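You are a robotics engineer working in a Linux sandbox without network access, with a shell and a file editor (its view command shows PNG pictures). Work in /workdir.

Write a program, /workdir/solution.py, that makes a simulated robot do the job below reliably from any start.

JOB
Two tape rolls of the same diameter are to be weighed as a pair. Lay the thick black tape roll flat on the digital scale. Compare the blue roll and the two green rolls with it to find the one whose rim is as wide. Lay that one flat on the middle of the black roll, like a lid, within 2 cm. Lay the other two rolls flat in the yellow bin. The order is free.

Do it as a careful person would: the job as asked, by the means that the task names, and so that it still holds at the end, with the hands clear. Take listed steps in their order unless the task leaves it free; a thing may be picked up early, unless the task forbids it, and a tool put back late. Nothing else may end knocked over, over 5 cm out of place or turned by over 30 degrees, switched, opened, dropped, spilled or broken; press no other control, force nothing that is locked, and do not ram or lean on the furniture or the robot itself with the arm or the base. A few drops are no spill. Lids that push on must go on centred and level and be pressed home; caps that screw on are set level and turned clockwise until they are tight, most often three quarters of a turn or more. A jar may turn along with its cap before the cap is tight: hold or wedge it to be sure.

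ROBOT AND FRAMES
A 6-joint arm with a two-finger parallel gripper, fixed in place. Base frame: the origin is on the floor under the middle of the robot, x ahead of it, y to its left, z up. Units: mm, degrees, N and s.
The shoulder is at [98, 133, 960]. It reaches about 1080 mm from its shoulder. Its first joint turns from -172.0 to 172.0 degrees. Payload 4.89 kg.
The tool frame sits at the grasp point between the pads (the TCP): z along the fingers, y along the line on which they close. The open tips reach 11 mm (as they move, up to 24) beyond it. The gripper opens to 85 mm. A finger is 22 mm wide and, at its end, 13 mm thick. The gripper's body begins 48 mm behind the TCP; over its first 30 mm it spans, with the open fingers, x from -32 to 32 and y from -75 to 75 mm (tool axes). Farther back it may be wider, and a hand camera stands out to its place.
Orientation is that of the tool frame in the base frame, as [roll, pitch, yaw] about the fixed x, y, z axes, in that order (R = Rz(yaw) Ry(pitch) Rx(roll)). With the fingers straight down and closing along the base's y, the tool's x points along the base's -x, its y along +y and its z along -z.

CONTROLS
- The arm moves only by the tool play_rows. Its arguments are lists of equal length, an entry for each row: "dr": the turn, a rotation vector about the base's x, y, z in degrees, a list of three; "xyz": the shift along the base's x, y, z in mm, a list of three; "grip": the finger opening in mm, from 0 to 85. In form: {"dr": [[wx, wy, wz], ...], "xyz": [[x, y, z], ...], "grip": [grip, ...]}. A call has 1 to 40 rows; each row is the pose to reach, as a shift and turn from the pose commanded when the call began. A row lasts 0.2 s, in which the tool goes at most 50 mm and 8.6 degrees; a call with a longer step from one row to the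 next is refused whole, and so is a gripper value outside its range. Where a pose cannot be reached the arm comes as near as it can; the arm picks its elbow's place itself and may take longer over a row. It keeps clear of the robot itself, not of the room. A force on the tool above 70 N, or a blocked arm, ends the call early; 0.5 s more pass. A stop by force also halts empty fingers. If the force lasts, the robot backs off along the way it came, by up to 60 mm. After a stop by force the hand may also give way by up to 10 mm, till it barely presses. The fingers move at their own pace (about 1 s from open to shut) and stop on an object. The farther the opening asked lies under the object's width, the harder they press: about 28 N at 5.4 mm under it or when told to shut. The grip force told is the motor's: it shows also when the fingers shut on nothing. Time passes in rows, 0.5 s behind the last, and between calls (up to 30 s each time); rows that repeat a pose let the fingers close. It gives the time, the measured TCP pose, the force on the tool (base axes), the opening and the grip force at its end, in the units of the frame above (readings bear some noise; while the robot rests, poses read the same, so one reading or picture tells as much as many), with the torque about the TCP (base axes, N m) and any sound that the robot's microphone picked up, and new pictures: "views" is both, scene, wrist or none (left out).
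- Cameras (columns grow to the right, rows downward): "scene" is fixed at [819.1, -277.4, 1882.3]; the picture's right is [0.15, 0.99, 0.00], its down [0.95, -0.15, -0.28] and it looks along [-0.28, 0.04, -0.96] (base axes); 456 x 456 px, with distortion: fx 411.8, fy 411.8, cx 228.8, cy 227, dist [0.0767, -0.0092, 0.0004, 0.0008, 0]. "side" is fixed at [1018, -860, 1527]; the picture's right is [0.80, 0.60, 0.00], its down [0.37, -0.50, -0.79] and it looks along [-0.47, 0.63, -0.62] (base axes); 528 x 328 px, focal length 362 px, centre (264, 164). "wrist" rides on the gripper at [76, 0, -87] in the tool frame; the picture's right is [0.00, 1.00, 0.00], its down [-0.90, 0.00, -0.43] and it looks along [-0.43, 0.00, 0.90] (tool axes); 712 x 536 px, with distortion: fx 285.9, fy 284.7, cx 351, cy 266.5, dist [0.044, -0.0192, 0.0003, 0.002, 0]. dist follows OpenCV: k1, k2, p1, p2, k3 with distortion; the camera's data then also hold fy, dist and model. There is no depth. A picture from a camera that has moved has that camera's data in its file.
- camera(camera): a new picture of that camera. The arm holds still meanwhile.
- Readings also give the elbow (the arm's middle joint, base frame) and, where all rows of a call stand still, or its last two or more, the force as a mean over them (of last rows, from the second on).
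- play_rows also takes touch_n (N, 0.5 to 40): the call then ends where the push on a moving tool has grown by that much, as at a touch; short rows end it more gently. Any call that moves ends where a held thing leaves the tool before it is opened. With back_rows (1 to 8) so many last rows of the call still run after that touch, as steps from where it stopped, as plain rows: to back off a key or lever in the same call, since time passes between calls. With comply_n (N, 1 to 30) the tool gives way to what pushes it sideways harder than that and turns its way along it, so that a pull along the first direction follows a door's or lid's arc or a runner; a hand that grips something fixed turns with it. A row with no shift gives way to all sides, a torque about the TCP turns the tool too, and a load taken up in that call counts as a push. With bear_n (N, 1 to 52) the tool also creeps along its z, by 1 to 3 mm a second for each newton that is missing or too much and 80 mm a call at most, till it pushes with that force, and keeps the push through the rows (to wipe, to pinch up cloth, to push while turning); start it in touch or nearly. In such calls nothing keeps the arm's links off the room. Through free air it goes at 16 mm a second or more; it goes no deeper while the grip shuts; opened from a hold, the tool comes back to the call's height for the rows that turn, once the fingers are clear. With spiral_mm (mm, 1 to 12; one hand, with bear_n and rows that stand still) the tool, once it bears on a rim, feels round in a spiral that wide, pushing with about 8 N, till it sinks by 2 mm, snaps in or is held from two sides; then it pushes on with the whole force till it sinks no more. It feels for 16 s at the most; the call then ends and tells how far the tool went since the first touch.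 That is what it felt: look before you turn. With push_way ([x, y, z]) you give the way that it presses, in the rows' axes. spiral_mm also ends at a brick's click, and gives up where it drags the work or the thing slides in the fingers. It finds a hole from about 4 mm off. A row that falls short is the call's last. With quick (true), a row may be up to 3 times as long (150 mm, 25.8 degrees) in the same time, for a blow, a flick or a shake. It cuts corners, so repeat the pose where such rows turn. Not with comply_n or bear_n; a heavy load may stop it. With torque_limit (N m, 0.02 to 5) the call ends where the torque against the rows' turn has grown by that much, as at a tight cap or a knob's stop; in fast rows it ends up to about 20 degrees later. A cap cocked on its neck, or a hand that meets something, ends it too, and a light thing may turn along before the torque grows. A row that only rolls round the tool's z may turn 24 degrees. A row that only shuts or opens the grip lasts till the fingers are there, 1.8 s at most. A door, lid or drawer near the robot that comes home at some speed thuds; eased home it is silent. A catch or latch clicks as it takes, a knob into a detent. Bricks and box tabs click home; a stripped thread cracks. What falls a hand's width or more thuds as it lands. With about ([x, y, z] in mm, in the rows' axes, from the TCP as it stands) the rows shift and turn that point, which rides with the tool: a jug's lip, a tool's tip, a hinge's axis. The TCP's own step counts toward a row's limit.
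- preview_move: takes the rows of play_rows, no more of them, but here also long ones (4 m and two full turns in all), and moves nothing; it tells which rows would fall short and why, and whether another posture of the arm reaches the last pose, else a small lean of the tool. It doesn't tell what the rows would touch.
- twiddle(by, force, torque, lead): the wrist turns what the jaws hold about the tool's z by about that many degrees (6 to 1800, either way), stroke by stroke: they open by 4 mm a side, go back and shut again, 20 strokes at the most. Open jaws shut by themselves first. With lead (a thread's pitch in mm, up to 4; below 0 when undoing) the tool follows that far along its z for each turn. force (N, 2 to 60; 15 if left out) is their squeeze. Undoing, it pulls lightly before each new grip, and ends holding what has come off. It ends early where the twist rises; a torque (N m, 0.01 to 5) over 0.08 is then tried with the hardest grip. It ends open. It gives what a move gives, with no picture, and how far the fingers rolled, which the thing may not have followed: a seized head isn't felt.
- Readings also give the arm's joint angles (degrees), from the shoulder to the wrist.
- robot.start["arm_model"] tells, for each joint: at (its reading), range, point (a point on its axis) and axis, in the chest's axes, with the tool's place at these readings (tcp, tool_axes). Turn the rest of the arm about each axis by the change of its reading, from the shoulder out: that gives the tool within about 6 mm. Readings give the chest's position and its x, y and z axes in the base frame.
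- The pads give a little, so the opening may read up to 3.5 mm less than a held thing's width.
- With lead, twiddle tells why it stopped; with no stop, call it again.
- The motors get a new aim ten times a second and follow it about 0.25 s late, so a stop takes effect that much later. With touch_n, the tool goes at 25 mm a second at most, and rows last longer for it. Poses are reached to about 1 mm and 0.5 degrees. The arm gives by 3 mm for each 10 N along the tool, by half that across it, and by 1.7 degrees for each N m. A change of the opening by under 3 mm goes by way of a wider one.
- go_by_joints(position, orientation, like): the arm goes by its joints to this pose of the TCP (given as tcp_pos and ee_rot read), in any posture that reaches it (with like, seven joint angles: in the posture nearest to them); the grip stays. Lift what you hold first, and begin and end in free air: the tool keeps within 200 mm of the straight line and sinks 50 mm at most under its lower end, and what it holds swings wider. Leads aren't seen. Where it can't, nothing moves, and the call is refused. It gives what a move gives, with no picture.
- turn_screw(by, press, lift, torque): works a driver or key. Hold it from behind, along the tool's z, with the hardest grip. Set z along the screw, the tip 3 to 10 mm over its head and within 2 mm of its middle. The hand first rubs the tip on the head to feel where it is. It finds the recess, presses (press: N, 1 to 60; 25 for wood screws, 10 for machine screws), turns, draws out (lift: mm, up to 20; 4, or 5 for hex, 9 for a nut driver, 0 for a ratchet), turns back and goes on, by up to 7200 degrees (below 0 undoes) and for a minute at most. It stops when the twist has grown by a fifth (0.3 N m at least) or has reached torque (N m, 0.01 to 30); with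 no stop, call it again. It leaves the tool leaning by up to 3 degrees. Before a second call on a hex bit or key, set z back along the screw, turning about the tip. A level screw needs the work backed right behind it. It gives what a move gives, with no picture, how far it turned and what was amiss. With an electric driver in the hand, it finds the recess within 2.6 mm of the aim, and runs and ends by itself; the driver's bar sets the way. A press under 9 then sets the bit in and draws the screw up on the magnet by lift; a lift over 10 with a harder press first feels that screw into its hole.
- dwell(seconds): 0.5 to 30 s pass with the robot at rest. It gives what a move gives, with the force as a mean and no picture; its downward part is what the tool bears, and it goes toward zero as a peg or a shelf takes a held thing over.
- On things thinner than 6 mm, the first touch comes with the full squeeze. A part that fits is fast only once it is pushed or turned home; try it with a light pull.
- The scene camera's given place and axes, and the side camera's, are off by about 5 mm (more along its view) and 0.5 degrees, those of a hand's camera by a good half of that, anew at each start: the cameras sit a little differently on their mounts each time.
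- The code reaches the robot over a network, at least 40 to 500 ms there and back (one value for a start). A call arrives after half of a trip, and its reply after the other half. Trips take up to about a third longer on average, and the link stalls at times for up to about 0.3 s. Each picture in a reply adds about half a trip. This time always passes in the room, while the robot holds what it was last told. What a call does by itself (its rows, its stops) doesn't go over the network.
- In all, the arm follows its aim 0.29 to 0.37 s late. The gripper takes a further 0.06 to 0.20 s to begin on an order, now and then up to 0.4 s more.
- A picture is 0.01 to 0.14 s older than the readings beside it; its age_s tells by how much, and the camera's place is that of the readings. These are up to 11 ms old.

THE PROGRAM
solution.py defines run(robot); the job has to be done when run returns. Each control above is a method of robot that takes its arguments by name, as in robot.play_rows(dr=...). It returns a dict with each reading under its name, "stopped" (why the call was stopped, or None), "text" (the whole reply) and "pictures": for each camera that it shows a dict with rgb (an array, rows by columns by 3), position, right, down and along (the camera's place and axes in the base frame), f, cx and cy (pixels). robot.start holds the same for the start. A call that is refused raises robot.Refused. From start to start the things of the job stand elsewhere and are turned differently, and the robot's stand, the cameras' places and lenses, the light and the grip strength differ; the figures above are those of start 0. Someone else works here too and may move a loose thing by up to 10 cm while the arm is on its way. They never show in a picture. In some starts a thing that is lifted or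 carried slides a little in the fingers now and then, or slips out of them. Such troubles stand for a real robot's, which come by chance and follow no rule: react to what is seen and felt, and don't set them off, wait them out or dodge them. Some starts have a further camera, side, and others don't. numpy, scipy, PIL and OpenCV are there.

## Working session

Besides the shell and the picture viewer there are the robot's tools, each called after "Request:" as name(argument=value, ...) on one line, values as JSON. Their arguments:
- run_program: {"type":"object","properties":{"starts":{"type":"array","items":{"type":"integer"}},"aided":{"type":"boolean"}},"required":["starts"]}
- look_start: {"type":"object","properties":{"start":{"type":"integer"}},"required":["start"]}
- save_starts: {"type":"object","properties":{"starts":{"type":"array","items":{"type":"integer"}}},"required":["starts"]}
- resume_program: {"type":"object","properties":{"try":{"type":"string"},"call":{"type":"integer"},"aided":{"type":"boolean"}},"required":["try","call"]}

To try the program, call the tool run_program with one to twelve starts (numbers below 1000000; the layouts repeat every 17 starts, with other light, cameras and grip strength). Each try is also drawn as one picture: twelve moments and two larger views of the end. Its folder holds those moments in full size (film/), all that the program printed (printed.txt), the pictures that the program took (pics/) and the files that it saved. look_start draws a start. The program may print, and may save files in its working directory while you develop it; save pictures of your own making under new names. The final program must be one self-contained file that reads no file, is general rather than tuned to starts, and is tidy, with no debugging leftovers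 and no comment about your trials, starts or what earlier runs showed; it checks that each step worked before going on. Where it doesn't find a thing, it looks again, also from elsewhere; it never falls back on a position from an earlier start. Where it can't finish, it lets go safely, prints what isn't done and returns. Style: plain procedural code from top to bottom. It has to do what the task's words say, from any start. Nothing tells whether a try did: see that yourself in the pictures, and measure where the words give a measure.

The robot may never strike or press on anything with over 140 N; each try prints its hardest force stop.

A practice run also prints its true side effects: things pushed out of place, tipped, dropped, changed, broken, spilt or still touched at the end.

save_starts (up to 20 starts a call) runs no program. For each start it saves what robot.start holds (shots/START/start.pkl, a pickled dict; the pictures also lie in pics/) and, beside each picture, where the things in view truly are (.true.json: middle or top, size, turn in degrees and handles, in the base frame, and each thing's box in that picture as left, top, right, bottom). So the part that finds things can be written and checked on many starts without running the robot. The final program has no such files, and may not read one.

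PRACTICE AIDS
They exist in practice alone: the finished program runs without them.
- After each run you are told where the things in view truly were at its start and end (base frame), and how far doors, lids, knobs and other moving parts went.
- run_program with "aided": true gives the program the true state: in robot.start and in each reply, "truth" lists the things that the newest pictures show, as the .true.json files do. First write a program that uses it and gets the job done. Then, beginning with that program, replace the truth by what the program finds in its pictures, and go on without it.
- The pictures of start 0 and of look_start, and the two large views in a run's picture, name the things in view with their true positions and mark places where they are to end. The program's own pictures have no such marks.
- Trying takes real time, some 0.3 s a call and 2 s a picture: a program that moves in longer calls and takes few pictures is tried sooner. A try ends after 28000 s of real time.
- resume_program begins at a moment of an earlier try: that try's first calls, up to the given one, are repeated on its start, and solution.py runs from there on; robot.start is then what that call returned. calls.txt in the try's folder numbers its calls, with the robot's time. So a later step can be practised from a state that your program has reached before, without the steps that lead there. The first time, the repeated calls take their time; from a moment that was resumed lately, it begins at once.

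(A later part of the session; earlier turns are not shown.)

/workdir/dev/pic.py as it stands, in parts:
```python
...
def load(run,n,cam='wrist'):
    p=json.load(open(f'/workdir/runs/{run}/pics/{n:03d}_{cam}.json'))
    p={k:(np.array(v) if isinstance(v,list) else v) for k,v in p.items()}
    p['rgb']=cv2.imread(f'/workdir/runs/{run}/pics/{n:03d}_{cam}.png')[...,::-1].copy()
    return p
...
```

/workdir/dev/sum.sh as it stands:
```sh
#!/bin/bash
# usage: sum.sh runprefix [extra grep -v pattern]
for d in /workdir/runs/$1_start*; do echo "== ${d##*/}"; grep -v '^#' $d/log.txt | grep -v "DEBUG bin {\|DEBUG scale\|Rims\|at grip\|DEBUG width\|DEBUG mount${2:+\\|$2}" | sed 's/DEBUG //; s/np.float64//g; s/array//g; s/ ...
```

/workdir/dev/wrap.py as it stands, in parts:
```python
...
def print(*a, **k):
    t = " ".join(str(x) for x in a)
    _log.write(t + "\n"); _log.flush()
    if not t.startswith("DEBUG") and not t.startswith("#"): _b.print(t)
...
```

Request:
run_program(starts=[2,3,5,7,8,9], aided=true)

```text
start 2: the program ran to its end; ended at 1141 s after 353 calls; force stops 0; side effects: duct tape was dropped, not set down; masking tape was dropped, not set down; tape doesn't lie flat; picture: runs/007_start2/film.png
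truly, at the start (base frame, mm): duct tape middle [481.0, -305.0, 874.0], turned 62.0 degrees; digital scale pan top [310.0, -409.0, 868.0], turned -135.0 degrees; masking tape middle [506.0, -73.0, 862.0], turned 153.0 degrees; insulating tape middle [587.0, -507.0, 859.0], turned 129.0 degrees; done bin top [467.0, -622.0, 854.0], turned 45.0 degrees; insulating tape middle [695.0, -170.0, 859.0], turned 33.0 degrees; pre-inked stamp middle [651.0, -325.0, 889.0], turned -135.0 degrees; date stamp middle [690.0, -420.0, 891.0], turned -135.0 degrees; earth lead middle [835.0, -107.0, 853.0]; digital scale middle [297.0, -396.0, 859.0], turned -135.0 degrees; earth lead middle [871.0, -142.0, 853.0]
truly, at the end (base frame, mm): duct tape middle [310.0, -409.0, 892.0], turned 46.0 degrees; digital scale pan top [310.0, -408.0, 868.0], turned -135.0 degrees; masking tape middle [310.0, -410.0, 928.0], turned 161.0 degrees; insulating tape middle [509.0, -610.0, 875.0], turned 165.0 degrees; done bin top [467.0, -622.0, 854.0], turned 45.0 degrees; insulating tape middle [462.0, -615.0, 863.0], turned 177.0 degrees; pre-inked stamp middle [651.0, -325.0, 889.0], turned -135.0 degrees; date stamp middle [690.0, -420.0, 891.0], turned -135.0 degrees; earth lead middle [835.0, -107.0, 853.0]; digital scale middle [297.0, -396.0, 859.0], turned -135.0 degrees; earth lead middle [871.0, -142.0, 853.0]
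truly, parts that move: printer lid turns from 0 (shut) to 88 (open) degrees: -0 at the start, -0 to -0 on the way, -0 at the end; PRINT key slides from 0 (shut) to 3 (open) mm: -0 at the start, -0 to -0 on the way, -0 at the end; digital scale tare button slides from 0 (shut) to 2 (open) mm: -0 at the start, -0 to -0 on the way, -0 at the end; printer's switch turns from 0 (shut) to 90 (open) degrees: 0 at the start, 0 to 0 on the way, 0 at the end; heater's switch turns from 0 (shut) to 90 (open) degrees: 0 at the start, 0 to 0 on the way, 0 at the end
Rims: black 114 mm, blue 111 mm, green 62 mm, green 61 mm
Setback: the black roll slipped out of the fingers
Setback: the blue roll slipped out of the fingers
Setback: the green roll slipped out of the fingers
Setback: the green roll slipped out of the fingers
Setback: something is in the way over the green roll
Setback: something is in the way over the green roll
Setback: something is in the way over the green roll
Setback: something is in the way over the green roll
Setback: something is in the way over the green roll
Setback: something is in the way over the green roll
Setback: something is in the way over the green roll
Setback: something is in the way over the green roll
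Setback: something is in the way over the green roll
Setback: something is in the way over the green roll
Setback: something is in the way over the green roll
Setback: something is in the way over the green roll
Setback: something is in the way over the green roll
Setback: something is in the way over the green roll
Not done

start 3: the program ran to its end; ended at 2753 s after 568 calls; force stops 0; side effects: masking tape on the floor; masking tape was dropped, not set down; masking tape doesn't lie flat; picture: runs/007_start3/film.png
truly, at the start (base frame, mm): duct tape middle [461.0, -294.0, 874.0], turned -167.0 degrees; digital scale pan top [381.0, -479.0, 868.0], turned -135.0 degrees; masking tape middle [745.0, -119.0, 862.0], turned -103.0 degrees; insulating tape middle [655.0, -560.0, 859.0], turned 175.0 degrees; done bin top [565.0, -688.0, 854.0], turned -131.0 degrees; insulating tape middle [745.0, -292.0, 859.0], turned 41.0 degrees
truly, at the end (base frame, mm): duct tape middle [380.0, -479.0, 892.0], turned -171.0 degrees; digital scale pan top [381.0, -479.0, 868.0], turned -135.0 degrees; masking tape middle [1624.0, 107.0, 56.0], turned 175.0 degrees; insulating tape middle [655.0, -560.0, 859.0], turned 175.0 degrees; done bin top [565.0, -688.0, 854.0], turned -131.0 degrees; insulating tape middle [745.0, -292.0, 859.0], turned 41.0 degrees
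truly, parts that move: printer lid turns from 0 (shut) to 88 (open) degrees: -0 at the start, -0 to -0 on the way, -0 at the end; digital scale tare button slides from 0 (shut) to 2 (open) mm: -0 at the start, -0 to -0 on the way, -0 at the end; PRINT key slides from 0 (shut) to 3 (open) mm: -0 at the start, -0 to -0 on the way, -0 at the end; printer's switch turns from 0 (shut) to 90 (open) degrees: 0 at the start, 0 to 0 on the way, 0 at the end; press lever turns from 0 (shut) to 85 (open) degrees: -0 at the start, -0 to -0 on the way, -0 at the end
Rims: black 115 mm, blue 111 mm, green 61 mm, green 61 mm
Setback: the black roll slipped out of the fingers
Setback: the fingers did not get the blue roll
Setback: the blue roll slipped out of the fingers
Setback: the blue roll is not found
Setback: the blue roll is not found
Setback: the blue roll is not found
Setback: the blue roll is not found
Setback: the blue roll is not found
Setback: the blue roll is not found
Setback: the blue roll is not found
Setback: the blue roll is not found
Setback: the blue roll is not found
Setback: the blue roll is not found
Setback: the blue roll is not found
Setback: the blue roll is not found
Setback: the blue roll is not found
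Setback: the blue roll is not found
Setback: the blue roll is not found
Setback: the blue roll is not found
Not done

start 5: the program ran to its end; ended at 708 s after 292 calls; force stops 0; side effects: none; picture: runs/007_start5/film.png
truly, at the start (base frame, mm): duct tape middle [556.0, -261.0, 874.0], turned 35.0 degrees; digital scale pan top [416.0, -444.0, 868.0], turned -135.0 degrees; masking tape middle [702.0, -148.0, 862.0], turned 41.0 degrees; insulating tape middle [597.0, -417.0, 859.0], turned 52.0 degrees; done bin top [574.0, -681.0, 854.0], turned 31.0 degrees; insulating tape middle [878.0, -279.0, 859.0], turned -133.0 degrees; digital scale tare button middle [304.0, -409.0, 869.0], slid to -0.0 (shut 0.0, open 2.0); digital scale middle [403.0, -431.0, 859.0], turned -135.0 degrees
truly, at the end (base frame, mm): duct tape middle [415.0, -448.0, 892.0], turned 45.0 degrees; digital scale pan top [416.0, -444.0, 868.0], turned -135.0 degrees; masking tape middle [415.0, -448.0, 928.0], turned 0.0 degrees; insulating tape middle [567.0, -713.0, 863.0], turned 166.0 degrees; done bin top [574.0, -681.0, 854.0], turned 31.0 degrees; insulating tape middle [586.0, -642.0, 863.0], turned -4.0 degrees; digital scale tare button middle [304.0, -409.0, 869.0], slid to -0.0 (shut 0.0, open 2.0); digital scale middle [403.0, -431.0, 859.0], turned -135.0 degrees
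truly, parts that move: digital scale tare button slides from 0 (shut) to 2 (open) mm: -0 at the start, -0 to -0 on the way, -0 at the end; printer lid turns from 0 (shut) to 88 (open) degrees: -0 at the start, -0 to -0 on the way, -0 at the end; PRINT key slides from 0 (shut) to 3 (open) mm: -0 at the start, -0 to -0 on the way, -0 at the end; printer's switch turns from 0 (shut) to 90 (open) degrees: 0 at the start, 0 to 0 on the way, 0 at the end
Rims: black 113 mm, blue 110 mm, green 61 mm, green 61 mm
Setback: the black roll is no longer where it was
Setback: the black roll slipped out of the fingers
Setback: the blue roll is no longer where it was
Setback: the blue roll slipped out of the fingers
Setback: the blue roll slipped out of the fingers
Setback: the green roll slipped out of the fingers
Setback: the green roll slipped out of the fingers
Setback: the green roll slipped out of the fingers
Done.

start 7: the program ran to its end; ended at 498 s after 215 calls; force stops 0; side effects: none; picture: runs/007_start7/film.png
truly, at the start (base frame, mm): duct tape middle [516.0, -205.0, 874.0], turned 43.0 degrees; digital scale pan top [381.0, -409.0, 868.0], turned -135.0 degrees; masking tape middle [667.0, -10.0, 862.0], turned 100.0 degrees; insulating tape middle [675.0, -198.0, 859.0], turned 77.0 degrees; done bin top [572.0, -599.0, 854.0], turned -142.0 degrees; insulating tape middle [866.0, -292.0, 859.0], turned 141.0 degrees; pre-inked stamp middle [721.0, -325.0, 889.0], turned -135.0 degrees; digital scale middle [368.0, -396.0, 859.0], turned -135.0 degrees; date stamp middle [760.0, -420.0, 891.0], turned -135.0 degrees; digital scale tare button middle [268.0, -374.0, 869.0], slid to -0.0 (shut 0.0, open 2.0)
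truly, at the end (base frame, mm): duct tape middle [381.0, -408.0, 892.0], turned 136.0 degrees; digital scale pan top [381.0, -409.0, 868.0], turned -135.0 degrees; masking tape middle [382.0, -410.0, 928.0], turned 74.0 degrees; insulating tape middle [604.0, -601.0, 863.0], turned -130.0 degrees; done bin top [572.0, -599.0, 854.0], turned -142.0 degrees; insulating tape middle [532.0, -577.0, 863.0], turned 44.0 degrees; pre-inked stamp middle [721.0, -325.0, 889.0], turned -135.0 degrees; digital scale middle [368.0, -396.0, 859.0], turned -135.0 degrees; date stamp middle [760.0, -420.0, 891.0], turned -135.0 degrees; digital scale tare button middle [268.0, -374.0, 869.0], slid to -0.0 (shut 0.0, open 2.0)
truly, parts that move: digital scale tare button slides from 0 (shut) to 2 (open) mm: -0 at the start, -0 to -0 on the way, -0 at the end; PRINT key slides from 0 (shut) to 3 (open) mm: -0 at the start, -0 to -0 on the way, -0 at the end; printer's switch turns from 0 (shut) to 90 (open) degrees: 0 at the start, 0 to 0 on the way, 0 at the end; printer lid turns from 0 (shut) to 88 (open) degrees: -0 at the start, -0 to -0 on the way, -0 at the end; heater's switch turns from 0 (shut) to 90 (open) degrees: 0 at the start, 0 to 0 on the way, 0 at the end; press ram slides from 0 (shut) to 30 (open) mm: -0 at the start, -0 to -0 on the way, -0 at the end
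Rims: black 114 mm, blue 111 mm, green 62 mm, green 62 mm
Setback: the black roll slipped out of the fingers
Setback: the blue roll is no longer where it was
Setback: the blue roll slipped out of the fingers
Setback: the green roll slipped out of the fingers
Setback: the green roll slipped out of the fingers
Setback: the green roll slipped out of the fingers
Done.

start 8: the program ran to its end; ended at 810 s after 390 calls; force stops 0; side effects: none; picture: runs/007_start8/film.png
truly, at the start (base frame, mm): duct tape middle [427.0, -195.0, 874.0], turned -52.0 degrees; digital scale pan top [345.0, -373.0, 868.0], turned -135.0 degrees; masking tape middle [640.0, -33.0, 862.0], turned -74.0 degrees; insulating tape middle [625.0, -417.0, 859.0], turned 58.0 degrees; done bin top [475.0, -573.0, 854.0], turned 55.0 degrees; insulating tape middle [742.0, -126.0, 859.0], turned 65.0 degrees
truly, at the end (base frame, mm): duct tape middle [345.0, -375.0, 892.0], turned -24.0 degrees; digital scale pan top [345.0, -373.0, 868.0], turned -135.0 degrees; masking tape middle [344.0, -376.0, 928.0], turned -136.0 degrees; insulating tape middle [524.0, -621.0, 882.0], turned 35.0 degrees; done bin top [475.0, -576.0, 854.0], turned 54.0 degrees; insulating tape middle [523.0, -636.0, 863.0], turned -58.0 degrees
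truly, parts that move: printer lid turns from 0 (shut) to 88 (open) degrees: -0 at the start, -0 to -0 on the way, -0 at the end; digital scale tare button slides from 0 (shut) to 2 (open) mm: -0 at the start, -0 to -0 on the way, -0 at the end; PRINT key slides from 0 (shut) to 3 (open) mm: -0 at the start, -0 to -0 on the way, -0 at the end; printer's switch turns from 0 (shut) to 90 (open) degrees: 0 at the start, 0 to 0 on the way, 0 at the end; press ram slides from 0 (shut) to 30 (open) mm: -0 at the start, -0 to -0 on the way, -0 at the end; heater's switch turns from 0 (shut) to 90 (open) degrees: 0 at the start, 0 to 0 on the way, 0 at the end
Rims: black 115 mm, blue 112 mm, green 62 mm, green 62 mm
Setback: the black roll is no longer where it was
Setback: the black roll slipped out of the fingers
Setback: the blue roll slipped out of the fingers
Setback: the green roll slipped out of the fingers
Setback: the green roll slipped out of the fingers
Setback: the fingers met something at the green roll
Setback: the fingers met something at the green roll
Setback: the fingers met something at the green roll
Setback: the fingers met something at the green roll
Setback: the fingers met something at the green roll
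Setback: the fingers met something at the green roll
Setback: the fingers met something at the green roll
Setback: the fingers met something at the green roll
Setback: the fingers met something at the green roll
Setback: the fingers met something at the green roll
Setback: the fingers met something at the green roll
Setback: the fingers met something at the green roll
Setback: the fingers met something at the green roll
Not done

start 9: the program ran to its end; ended at 527 s after 205 calls; force stops 0; side effects: none; picture: runs/007_start9/film.png
truly, at the start (base frame, mm): duct tape middle [520.0, -173.0, 874.0], turned 55.0 degrees; digital scale pan top [345.0, -373.0, 868.0], turned -135.0 degrees; masking tape middle [740.0, -28.0, 862.0], turned 94.0 degrees; insulating tape middle [613.0, -467.0, 859.0], turned 54.0 degrees; done bin top [514.0, -606.0, 854.0], turned -124.0 degrees; insulating tape middle [796.0, -428.0, 859.0], turned -118.0 degrees
truly, at the end (base frame, mm): duct tape middle [345.0, -374.0, 892.0], turned 35.0 degrees; digital scale pan top [345.0, -373.0, 868.0], turned -135.0 degrees; masking tape middle [344.0, -375.0, 928.0], turned 78.0 degrees; insulating tape middle [541.0, -598.0, 863.0], turned 43.0 degrees; done bin top [514.0, -606.0, 854.0], turned -125.0 degrees; insulating tape middle [480.0, -617.0, 863.0], turned -25.0 degrees
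truly, parts that move: printer lid turns from 0 (shut) to 88 (open) degrees: -0 at the start, -0 to -0 on the way, -0 at the end; PRINT key slides from 0 (shut) to 3 (open) mm: -0 at the start, -0 to -0 on the way, -0 at the end; heater's switch turns from 0 (shut) to 90 (open) degrees: 0 at the start, 0 to 0 on the way, 0 at the end; digital scale tare button slides from 0 (shut) to 2 (open) mm: -0 at the start, -0 to -0 on the way, -0 at the end; printer's switch turns from 0 (shut) to 90 (open) degrees: 0 at the start, 0 to 0 on the way, 0 at the end
Rims: black 114 mm, blue 111 mm, green 62 mm, green 61 mm
Setback: the black roll is no longer where it was
Setback: the black roll slipped out of the fingers
Setback: the blue roll slipped out of the fingers
Setback: the green roll slipped out of the fingers
Setback: the green roll slipped out of the fingers
Done.
```

```bash
cd /workdir; dev/sum.sh 007 "hover\|goal\|in hand\|DEBUG bin\|confirm" | cut -c1-1900; grep real runs/007*/log.txt
```

```text
== 007_start2
located black 480.4 -305.9 899. tilt 0.1 cover 1.00|grip black hold lean 0 yaw -15 lean 0 room 41.9|chaos drop black 383. -365.|Setback: the black roll slipped out of the fingers|located black 375.7 -404.7 916.9 tilt 0.2 cover 1.00|located black 375.9 -404.6 916.8 tilt 0.2 cover 1.00|grip black hold lean 0 yaw -30 lean 0 room 67.4|down -0.3 0.5 0.3 sag 0.3 True|located blue 505.9 -73.8 875.7 tilt 0.0 cover 1.00|grip blue hold lean 0 yaw 200 lean 0 room 17.8|chaos drop blue 341. -356.|Setback: the blue roll slipped out of the fingers|located blue 412. -334.5 884.9 tilt 8.0 cover 0.33|located blue 412.7 -333.3 886. tilt 12.5 cover 0.94|grip blue hold lean 8 yaw 227 lean 20 room 36.9|down 0.7 -0.6 1.3 sag 0.8 True|located green 694.6 -170.6 869.7 tilt 0.5 cover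 1.00|grip green hold lean 14 yaw 230 lean 14 room 17.3|chaos drop green 508. -573.|Setback: the green roll slipped out of the fingers|located green 461.4 -615.3 874.1 tilt 1.0 cover 1.00|located green 461.6 -615.1 873.7 tilt 0.6 cover 1.00|located green 586.6 -507.7 869.9 tilt 0.6 cover 1.00|grip green hold lean 14 yaw 220 lean 14 room 19.4|chaos drop green 496. -610.|Setback: the green roll slipped out of the fingers|located green 512.4 -609.5 885.4 tilt 24.7 cover 0.65|grip green hold lean 14 yaw 184 lean 39 room -4.0|grip green hold lean 14 yaw 184 lean 39 room -4.0|Setback: something is in the way over the green roll|located green 512.6 -609.1 884.8 tilt 24.3 cover 0.65|grip green hold lean 14 yaw 186 lean 38 room -4.0|grip green hold lean 14 yaw 186 lean 38 room -4.0|Setback: something is in the way over the green roll|located green 512.3 -609.5 884. tilt 25.2 cover 0.65|grip green hold lean 14 yaw 190 lean 39 room -3.9|grip green hold lean 14 yaw 190 lean 39 room -3.9|Setback: something is in the way over the green roll|located green 512.5 -609.3 884.8 tilt 24.5 cover 0.68|grip green hold lean 14 yaw 185 lea
== 007_start3
located black 461.4 -293.8 897. tilt 0.3 cover 1.00|grip black hold lean 0 yaw -20 lean 0 room 87.3|chaos drop black 416. -396.|Setback: the black roll slipped out of the fingers|located black 458.5 -289. 897.1 tilt 0.4 cover 1.00|located black 458.7 -289.1 897.1 tilt 0.1 cover 1.00|grip black hold lean 0 yaw -20 lean 0 room 42.4|down 0.3 0. -0.2 sag 0.4 True|located blue 745. -119. 874.3 tilt 0.1 cover 1.00|grip blue hold lean 0 yaw 200 lean 0 room 18.0|Setback: the fingers did not get the blue roll|located blue 802.8 -75.2 874.4 tilt 0.2 cover 1.00|located blue 803.1 -75.4 874.5 tilt 0.3 cover 1.00|grip blue hold lean 0 yaw 260 lean 0 room 19.1|chaos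 drop blue 450. -412.|Setback: the blue roll slipped out of the fingers|Setback: the blue roll is not found|Setback: the blue roll is not found|Setback: the blue roll is not found|Setback: the blue roll is not found|Setback: the blue roll is not found|Setback: the blue roll is not found|Setback: the blue roll is not found|Setback: the blue roll is not found|Setback: the blue roll is not found|Setback: the blue roll is not found|Setback: the blue roll is not found|Setback: the blue roll is not found|Setback: the blue roll is not found|Setback: the blue roll is not found|Setback: the blue roll is not found|Setback: the blue roll is not found|Not done|real 4487 cpu 1490|
== 007_start5
located black 555.4 -260.9 895.7 tilt 0.4 cover 1.00|grip black hold lean 0 yaw -10 lean 0 room 50.1|Setback: the black roll is no longer where it was|located black 586.1 -191. 895.3 tilt 0.2 cover 1.00|grip black hold lean 0 yaw 0 lean 0 room 37.8|chaos drop black 481. -343.|Setback: the black roll slipped out of the fingers|located black 591.1 -445.3 905.8 tilt 8.1 cover 0.15|located black 591.6 -444.6 904.7 tilt 9.0 cover 0.72|grip black hold lean 0 yaw 190 lean 9 room 37.9|down 0.2 -0.3 -2.2 sag 0.1 True|located blue 702.1 -147.4 871. tilt 1.4 cover 0.67|grip blue hold lean 0 yaw 205 lean 0 room 6.5|grip blue hold lean 0 yaw 265 lean 0 room 6.5|Setback: the blue roll is no longer where it was|located blue 701.4 -147.7 872.7 tilt 0.1 cover 1.00|grip blue hold lean 0 yaw 250 lean 0 room 14.9|Setback: the blue roll slipped out of the fingers|located blue 702.7 -146.4 872.5 tilt 0.1 cover 1.00|grip blue hold lean 0 yaw 250 lean 0 room 14.1|chaos drop blue 467. -393.|Setback: the blue roll slipped out of the fingers|located blue 556. -302.9 871.6 tilt 0.4 cover 0.96|located blue 556. -302.3 872.2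 tilt 0.2 cover 1.00|grip blue hold lean 0 yaw 210 lean 0 room 12.5|down 0.1 0. -1. sag 0.3 True|located green 725. -421.6 866.5 tilt 0.6 cover 1.00|located green 725.9 -421.1 866.7 tilt 0.1 cover 1.00|grip green hold lean 14 yaw 25 lean 14 room 4.7|grip green hold lean 14 yaw 25 lean 14 room 4.7|chaos drop green 643. -615.|Setback: the green roll slipped out of the fingers|located green 757.5 -539.9 868.8 tilt 5.8 cover 0.87|located green 758.2 -539.3 868.8 tilt 5.1 cover 1.00|grip green hold lean 14 yaw 35 lean 14 room 4.7|grip green hold lean 17 yaw 5 lean 17 room 5.6|Setback: the green roll slipped out of the fingers|located green 714.8 -644.3 867.7 tilt 3.5 cover 1.00|located green 715.3 -644.7 867.5 tilt 3.3 cover 1.00|grip green hold lean 17 yaw 250 lean 17 room 9.9|down
== 007_start7
located black 516.6 -205.3 897.7 tilt 0.1 cover 1.00|grip black hold lean 0 yaw 0 lean 0 room 44.9|chaos drop black 444. -315.|Setback: the black roll slipped out of the fingers|located black 578.1 -329.3 897.4 tilt 0.5 cover 0.63|located black 578.1 -329.3 897.4 tilt 0.1 cover 1.00|grip black hold lean 0 yaw 10 lean 0 room 39.4|down 0.5 0.9 -0.2 sag 0.2 True|located blue 667.2 -11. 874.7 tilt 0.1 cover 1.00|grip blue hold lean 0 yaw 195 lean 0 room 18.4|Setback: the blue roll is no longer where it was|located blue 642. -56.8 875. tilt 0.6 cover 0.67|grip blue hold lean 0 yaw 225 lean 0 room 19.8|chaos drop blue 414. -366.|Setback: the blue roll slipped out of the fingers|located blue 452.6 -331. 847.6 tilt 5.8 cover 0.18|located blue 468.9 -334.3 902.8 tilt 38.5 cover 0.39|grip blue hold lean -8 yaw 212 lean 31 room 26.2|down -0.8 0.2 3.6 sag 0.0 True|located green 866.8 -292.3 868.3 tilt 0.5 cover 1.00|grip green hold lean 14 yaw 290 lean 14 room 14.7|chaos drop green 631. -564.|Setback: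 the green roll slipped out of the fingers|located green 532.5 -576.9 872.9 tilt 0.9 cover 1.00|located green 532.5 -577. 872.4 tilt 0.4 cover 1.00|located green 675. -198.2 868.9 tilt 0.4 cover 1.00|grip green hold lean 14 yaw 240 lean 14 room 18.3|Setback: the green roll slipped out of the fingers|located green 678.5 -199.8 868.8 tilt 0.6 cover 1.00|grip green hold lean 14 yaw 240 lean 14 room 17.8|Setback: the green roll slipped out of the fingers|located green 642.5 -229.6 868.8 tilt 0.4 cover 1.00|located green 642.5 -229.6 869. tilt 0.3 cover 1.00|grip green hold lean 14 yaw 205 lean 14 room 18.9|down -0.4 -0.2 -0.7 sag 0.2 True|Done.|real 795 cpu 95|
== 007_start8
located black 427.4 -195. 899.9 tilt 0.2 cover 1.00|grip black hold lean 0 yaw 0 lean 0 room 80.7|Setback: the black roll is no longer where it was|located black 453. -238.7 900. tilt 0.2 cover 1.00|grip black hold lean 0 yaw -10 lean 0 room 65.6|chaos drop black 411. -291.|Setback: the black roll slipped out of the fingers|located black 464.6 -127.8 899.3 tilt 0.4 cover 1.00|located black 464.4 -128.5 899.7 tilt 0.2 cover 1.00|grip black hold lean 0 yaw 0 lean 0 room 54.0|down 0.1 -0.3 0.6 sag 0.1 True|located blue 640.3 -33. 876.6 tilt 0.4 cover 1.00|grip blue hold lean 0 yaw 190 lean 0 room 23.3|chaos drop blue 403. -308.|Setback: the blue roll slipped out of the fingers|located blue 445.1 -329.5 903.1 tilt 1.8 cover 0.16|located blue 454.2 -319.6 889.2 tilt 13.9 cover 0.67|grip blue hold lean 0 yaw 224 lean 14 room 21.8|down -0.4 -0. 0.5 sag 0.6 True|located green 741.9 -126.1 870.9 tilt 0.6 cover 1.00|grip green hold lean 14 yaw 230 lean 14 room 26.1|chaos drop green 524. -531.|Setback: the green roll slipped out of the fingers|located green 524.2 -634. 874.9 tilt 0.7 cover 1.00|located green 524.4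 -633.6 875. tilt 0.6 cover 1.00|located green 625.6 -416.8 870.8 tilt 0.7 cover 1.00|grip green hold lean 14 yaw 70 lean 14 room 22.9|chaos drop green 529. -621.|Setback: the green roll slipped out of the fingers|located green 524.6 -618. 894. tilt 0.9 cover 1.00|grip green hold lean 14 yaw -35 lean 14 room -0.1|grip green hold lean 14 yaw -35 lean 14 room -0.1|Setback: the fingers met something at the green roll|located green 524.5 -618.1 893.9 tilt 0.5 cover 1.00|grip green hold lean 14 yaw -35 lean 14 room 0.0|grip green hold lean 14 yaw -35 lean 14 room 0.0|Setback: the fingers met something at the green roll|located green 524.7 -618.4 893.8 tilt 0.3 cover 1.00|grip green hold lean 14 yaw -35 lean 14 room 0.2|grip green hold lean 14 yaw -35 lean 14 room 0.2|Setback
== 007_start9
located black 519.9 -174.2 898.2 tilt 0.1 cover 1.00|grip black hold lean 0 yaw 0 lean 0 room 92.4|Setback: the black roll is no longer where it was|located black 587. -165. 898.1 tilt 0.4 cover 1.00|grip black hold lean 0 yaw 0 lean 0 room 44.4|chaos drop black 412. -316.|Setback: the black roll slipped out of the fingers|located black 423. -340.6 916.2 tilt 0.2 cover 1.00|grip black hold lean 0 yaw -20 lean 0 room 79.9|down -0.9 -0.6 0.4 sag 0.2 True|located blue 740. -29.3 875.3 tilt 0.4 cover 1.00|grip blue hold lean 0 yaw 185 lean 0 room 17.1|chaos drop blue 397. -330.|Setback: the blue roll slipped out of the fingers|located blue 466.4 -318.2 885.5 tilt 0.7 cover 0.33|located blue 467.2 -317.3 885.5 tilt 12.0 cover 0.58|grip blue hold lean 0 yaw 226 lean 12 room 26.5|down -0.9 -0.2 -0.2 sag 1.0 True|located green 796.4 -429.3 868.9 tilt 0.5 cover 1.00|grip green hold lean 8 yaw 185 lean 8 room 14.4|chaos drop green 594. -546.|Setback: the green roll slipped out of the fingers|located green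 615.2 -522. 870.9 tilt 3.2 cover 0.92|located green 615.3 -521.7 870.9 tilt 3.6 cover 1.00|grip green hold lean 8 yaw 260 lean 8 room 1.4|grip green hold lean 11 yaw 255 lean 11 room 8.6|down 0.8 0.2 0.4 sag 1.4 True|located green 616.2 -459.6 869.5 tilt 0.3 cover 1.00|grip green hold lean 14 yaw 235 lean 14 room 18.7|chaos drop green 565. -571.|Setback: the green roll slipped out of the fingers|located green 541.4 -599.1 873.5 tilt 0.7 cover 1.00|located green 541.7 -599.1 873.8 tilt 0.4 cover 1.00|Done.|real 806 cpu 89|
runs/007_start2/log.txt:DEBUG real 1841 cpu 502
runs/007_start3/log.txt:DEBUG real 4487 cpu 1490
runs/007_start5/log.txt:DEBUG real 1095 cpu 120
runs/007_start7/log.txt:DEBUG real 795 cpu 95
runs/007_start8/log.txt:DEBUG real 1285 cpu 133
runs/007_start9/log.txt:DEBUG real 806 cpu 89
```

```bash
cd /workdir && python3 - <<'E'
import glob,json
for f in sorted(glob.glob('/workdir/runs/006_start4/pics/*_wrist.json')):
    p=json.load(open(f))['position']
    if p[2]<1120: print(f[-14:-11],p,end='; ')
E
grep -B6 -m2 "DEBUG goal" runs/006_start4/log.txt | cut -c1-200 | tail -7; for r in runs/00[67]_start*; do echo -n "$r: "; grep -c "DEBUG goal" $r/log.txt | tr '\n' ' '; grep "in hand" $r/log.txt | sed 's/.*cover//' | tr '\n' ' '; echo; done
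```

```text
038 [650.4, -138.4, 1036.8]; 045 [499.7, -408.1, 1115.1]; 068 [730.7, -15.4, 1019.8]; 074 [417.3, -375.1, 1099.1]; 095 [746.5, -272.7, 1032.1]; 101 [538.2, -662.1, 1111.5]; 121 [555.3, -409.1, 1030.5]; 142 [582.3, -503.8, 1033.2]; 149 [594.4, -505.8, 1112.9]; # 54 t130 3 rows g0  [806.5, -2.7, 879.0] w 18.2 F [0.0, 0.4, 0.5] M [0.03, -0.06, 0.04]  
DEBUG width 18.2 18.9
# 55 t132 9 rows g0  [806.4, -2.7, 1013.0] w 18.2 F [0.0, -0.7, -1.4] M [-0.07, -0.01, -0.02]  
# 56 t138 26 rows g0  [491.6, -361.0, 1012.4] w 18.2 F [0.9, 0.7, -1.4] M [-0.03, -0.04, 0.01]  
# 57 camera {'camera': 'wrist'}
#   truth [('duct', [416.0, -374.0, 892.0], 0), ('digi', [416.0, -373.0, 868.0], None), ('mask', [483.0, -316.0, 996.0], 0), ('insu', [603.0, -400.0, 859.0], 0), ('done', [573.0, -587.0, 854.0], None)
DEBUG goal [array([-0.8,  0.4,  0.2])]
runs/006_start1: 4  0.82  0.78  1.00  1.00 
runs/006_start11: 4  0.81  0.76  1.00  1.00 
runs/006_start4: 4  0.78  1.00  1.00 
runs/006_start6: 4  0.82  0.79  1.00  1.00 
runs/007_start2: 2  0.78  0.75 
runs/007_start3: 1  0.82 
runs/007_start5: 4  0.78  0.79  1.00  1.00 
runs/007_start7: 3  0.81  0.57  1.00 
runs/007_start8: 2  0.81  0.78 
runs/007_start9: 3  0.81  0.72  1.00 
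```

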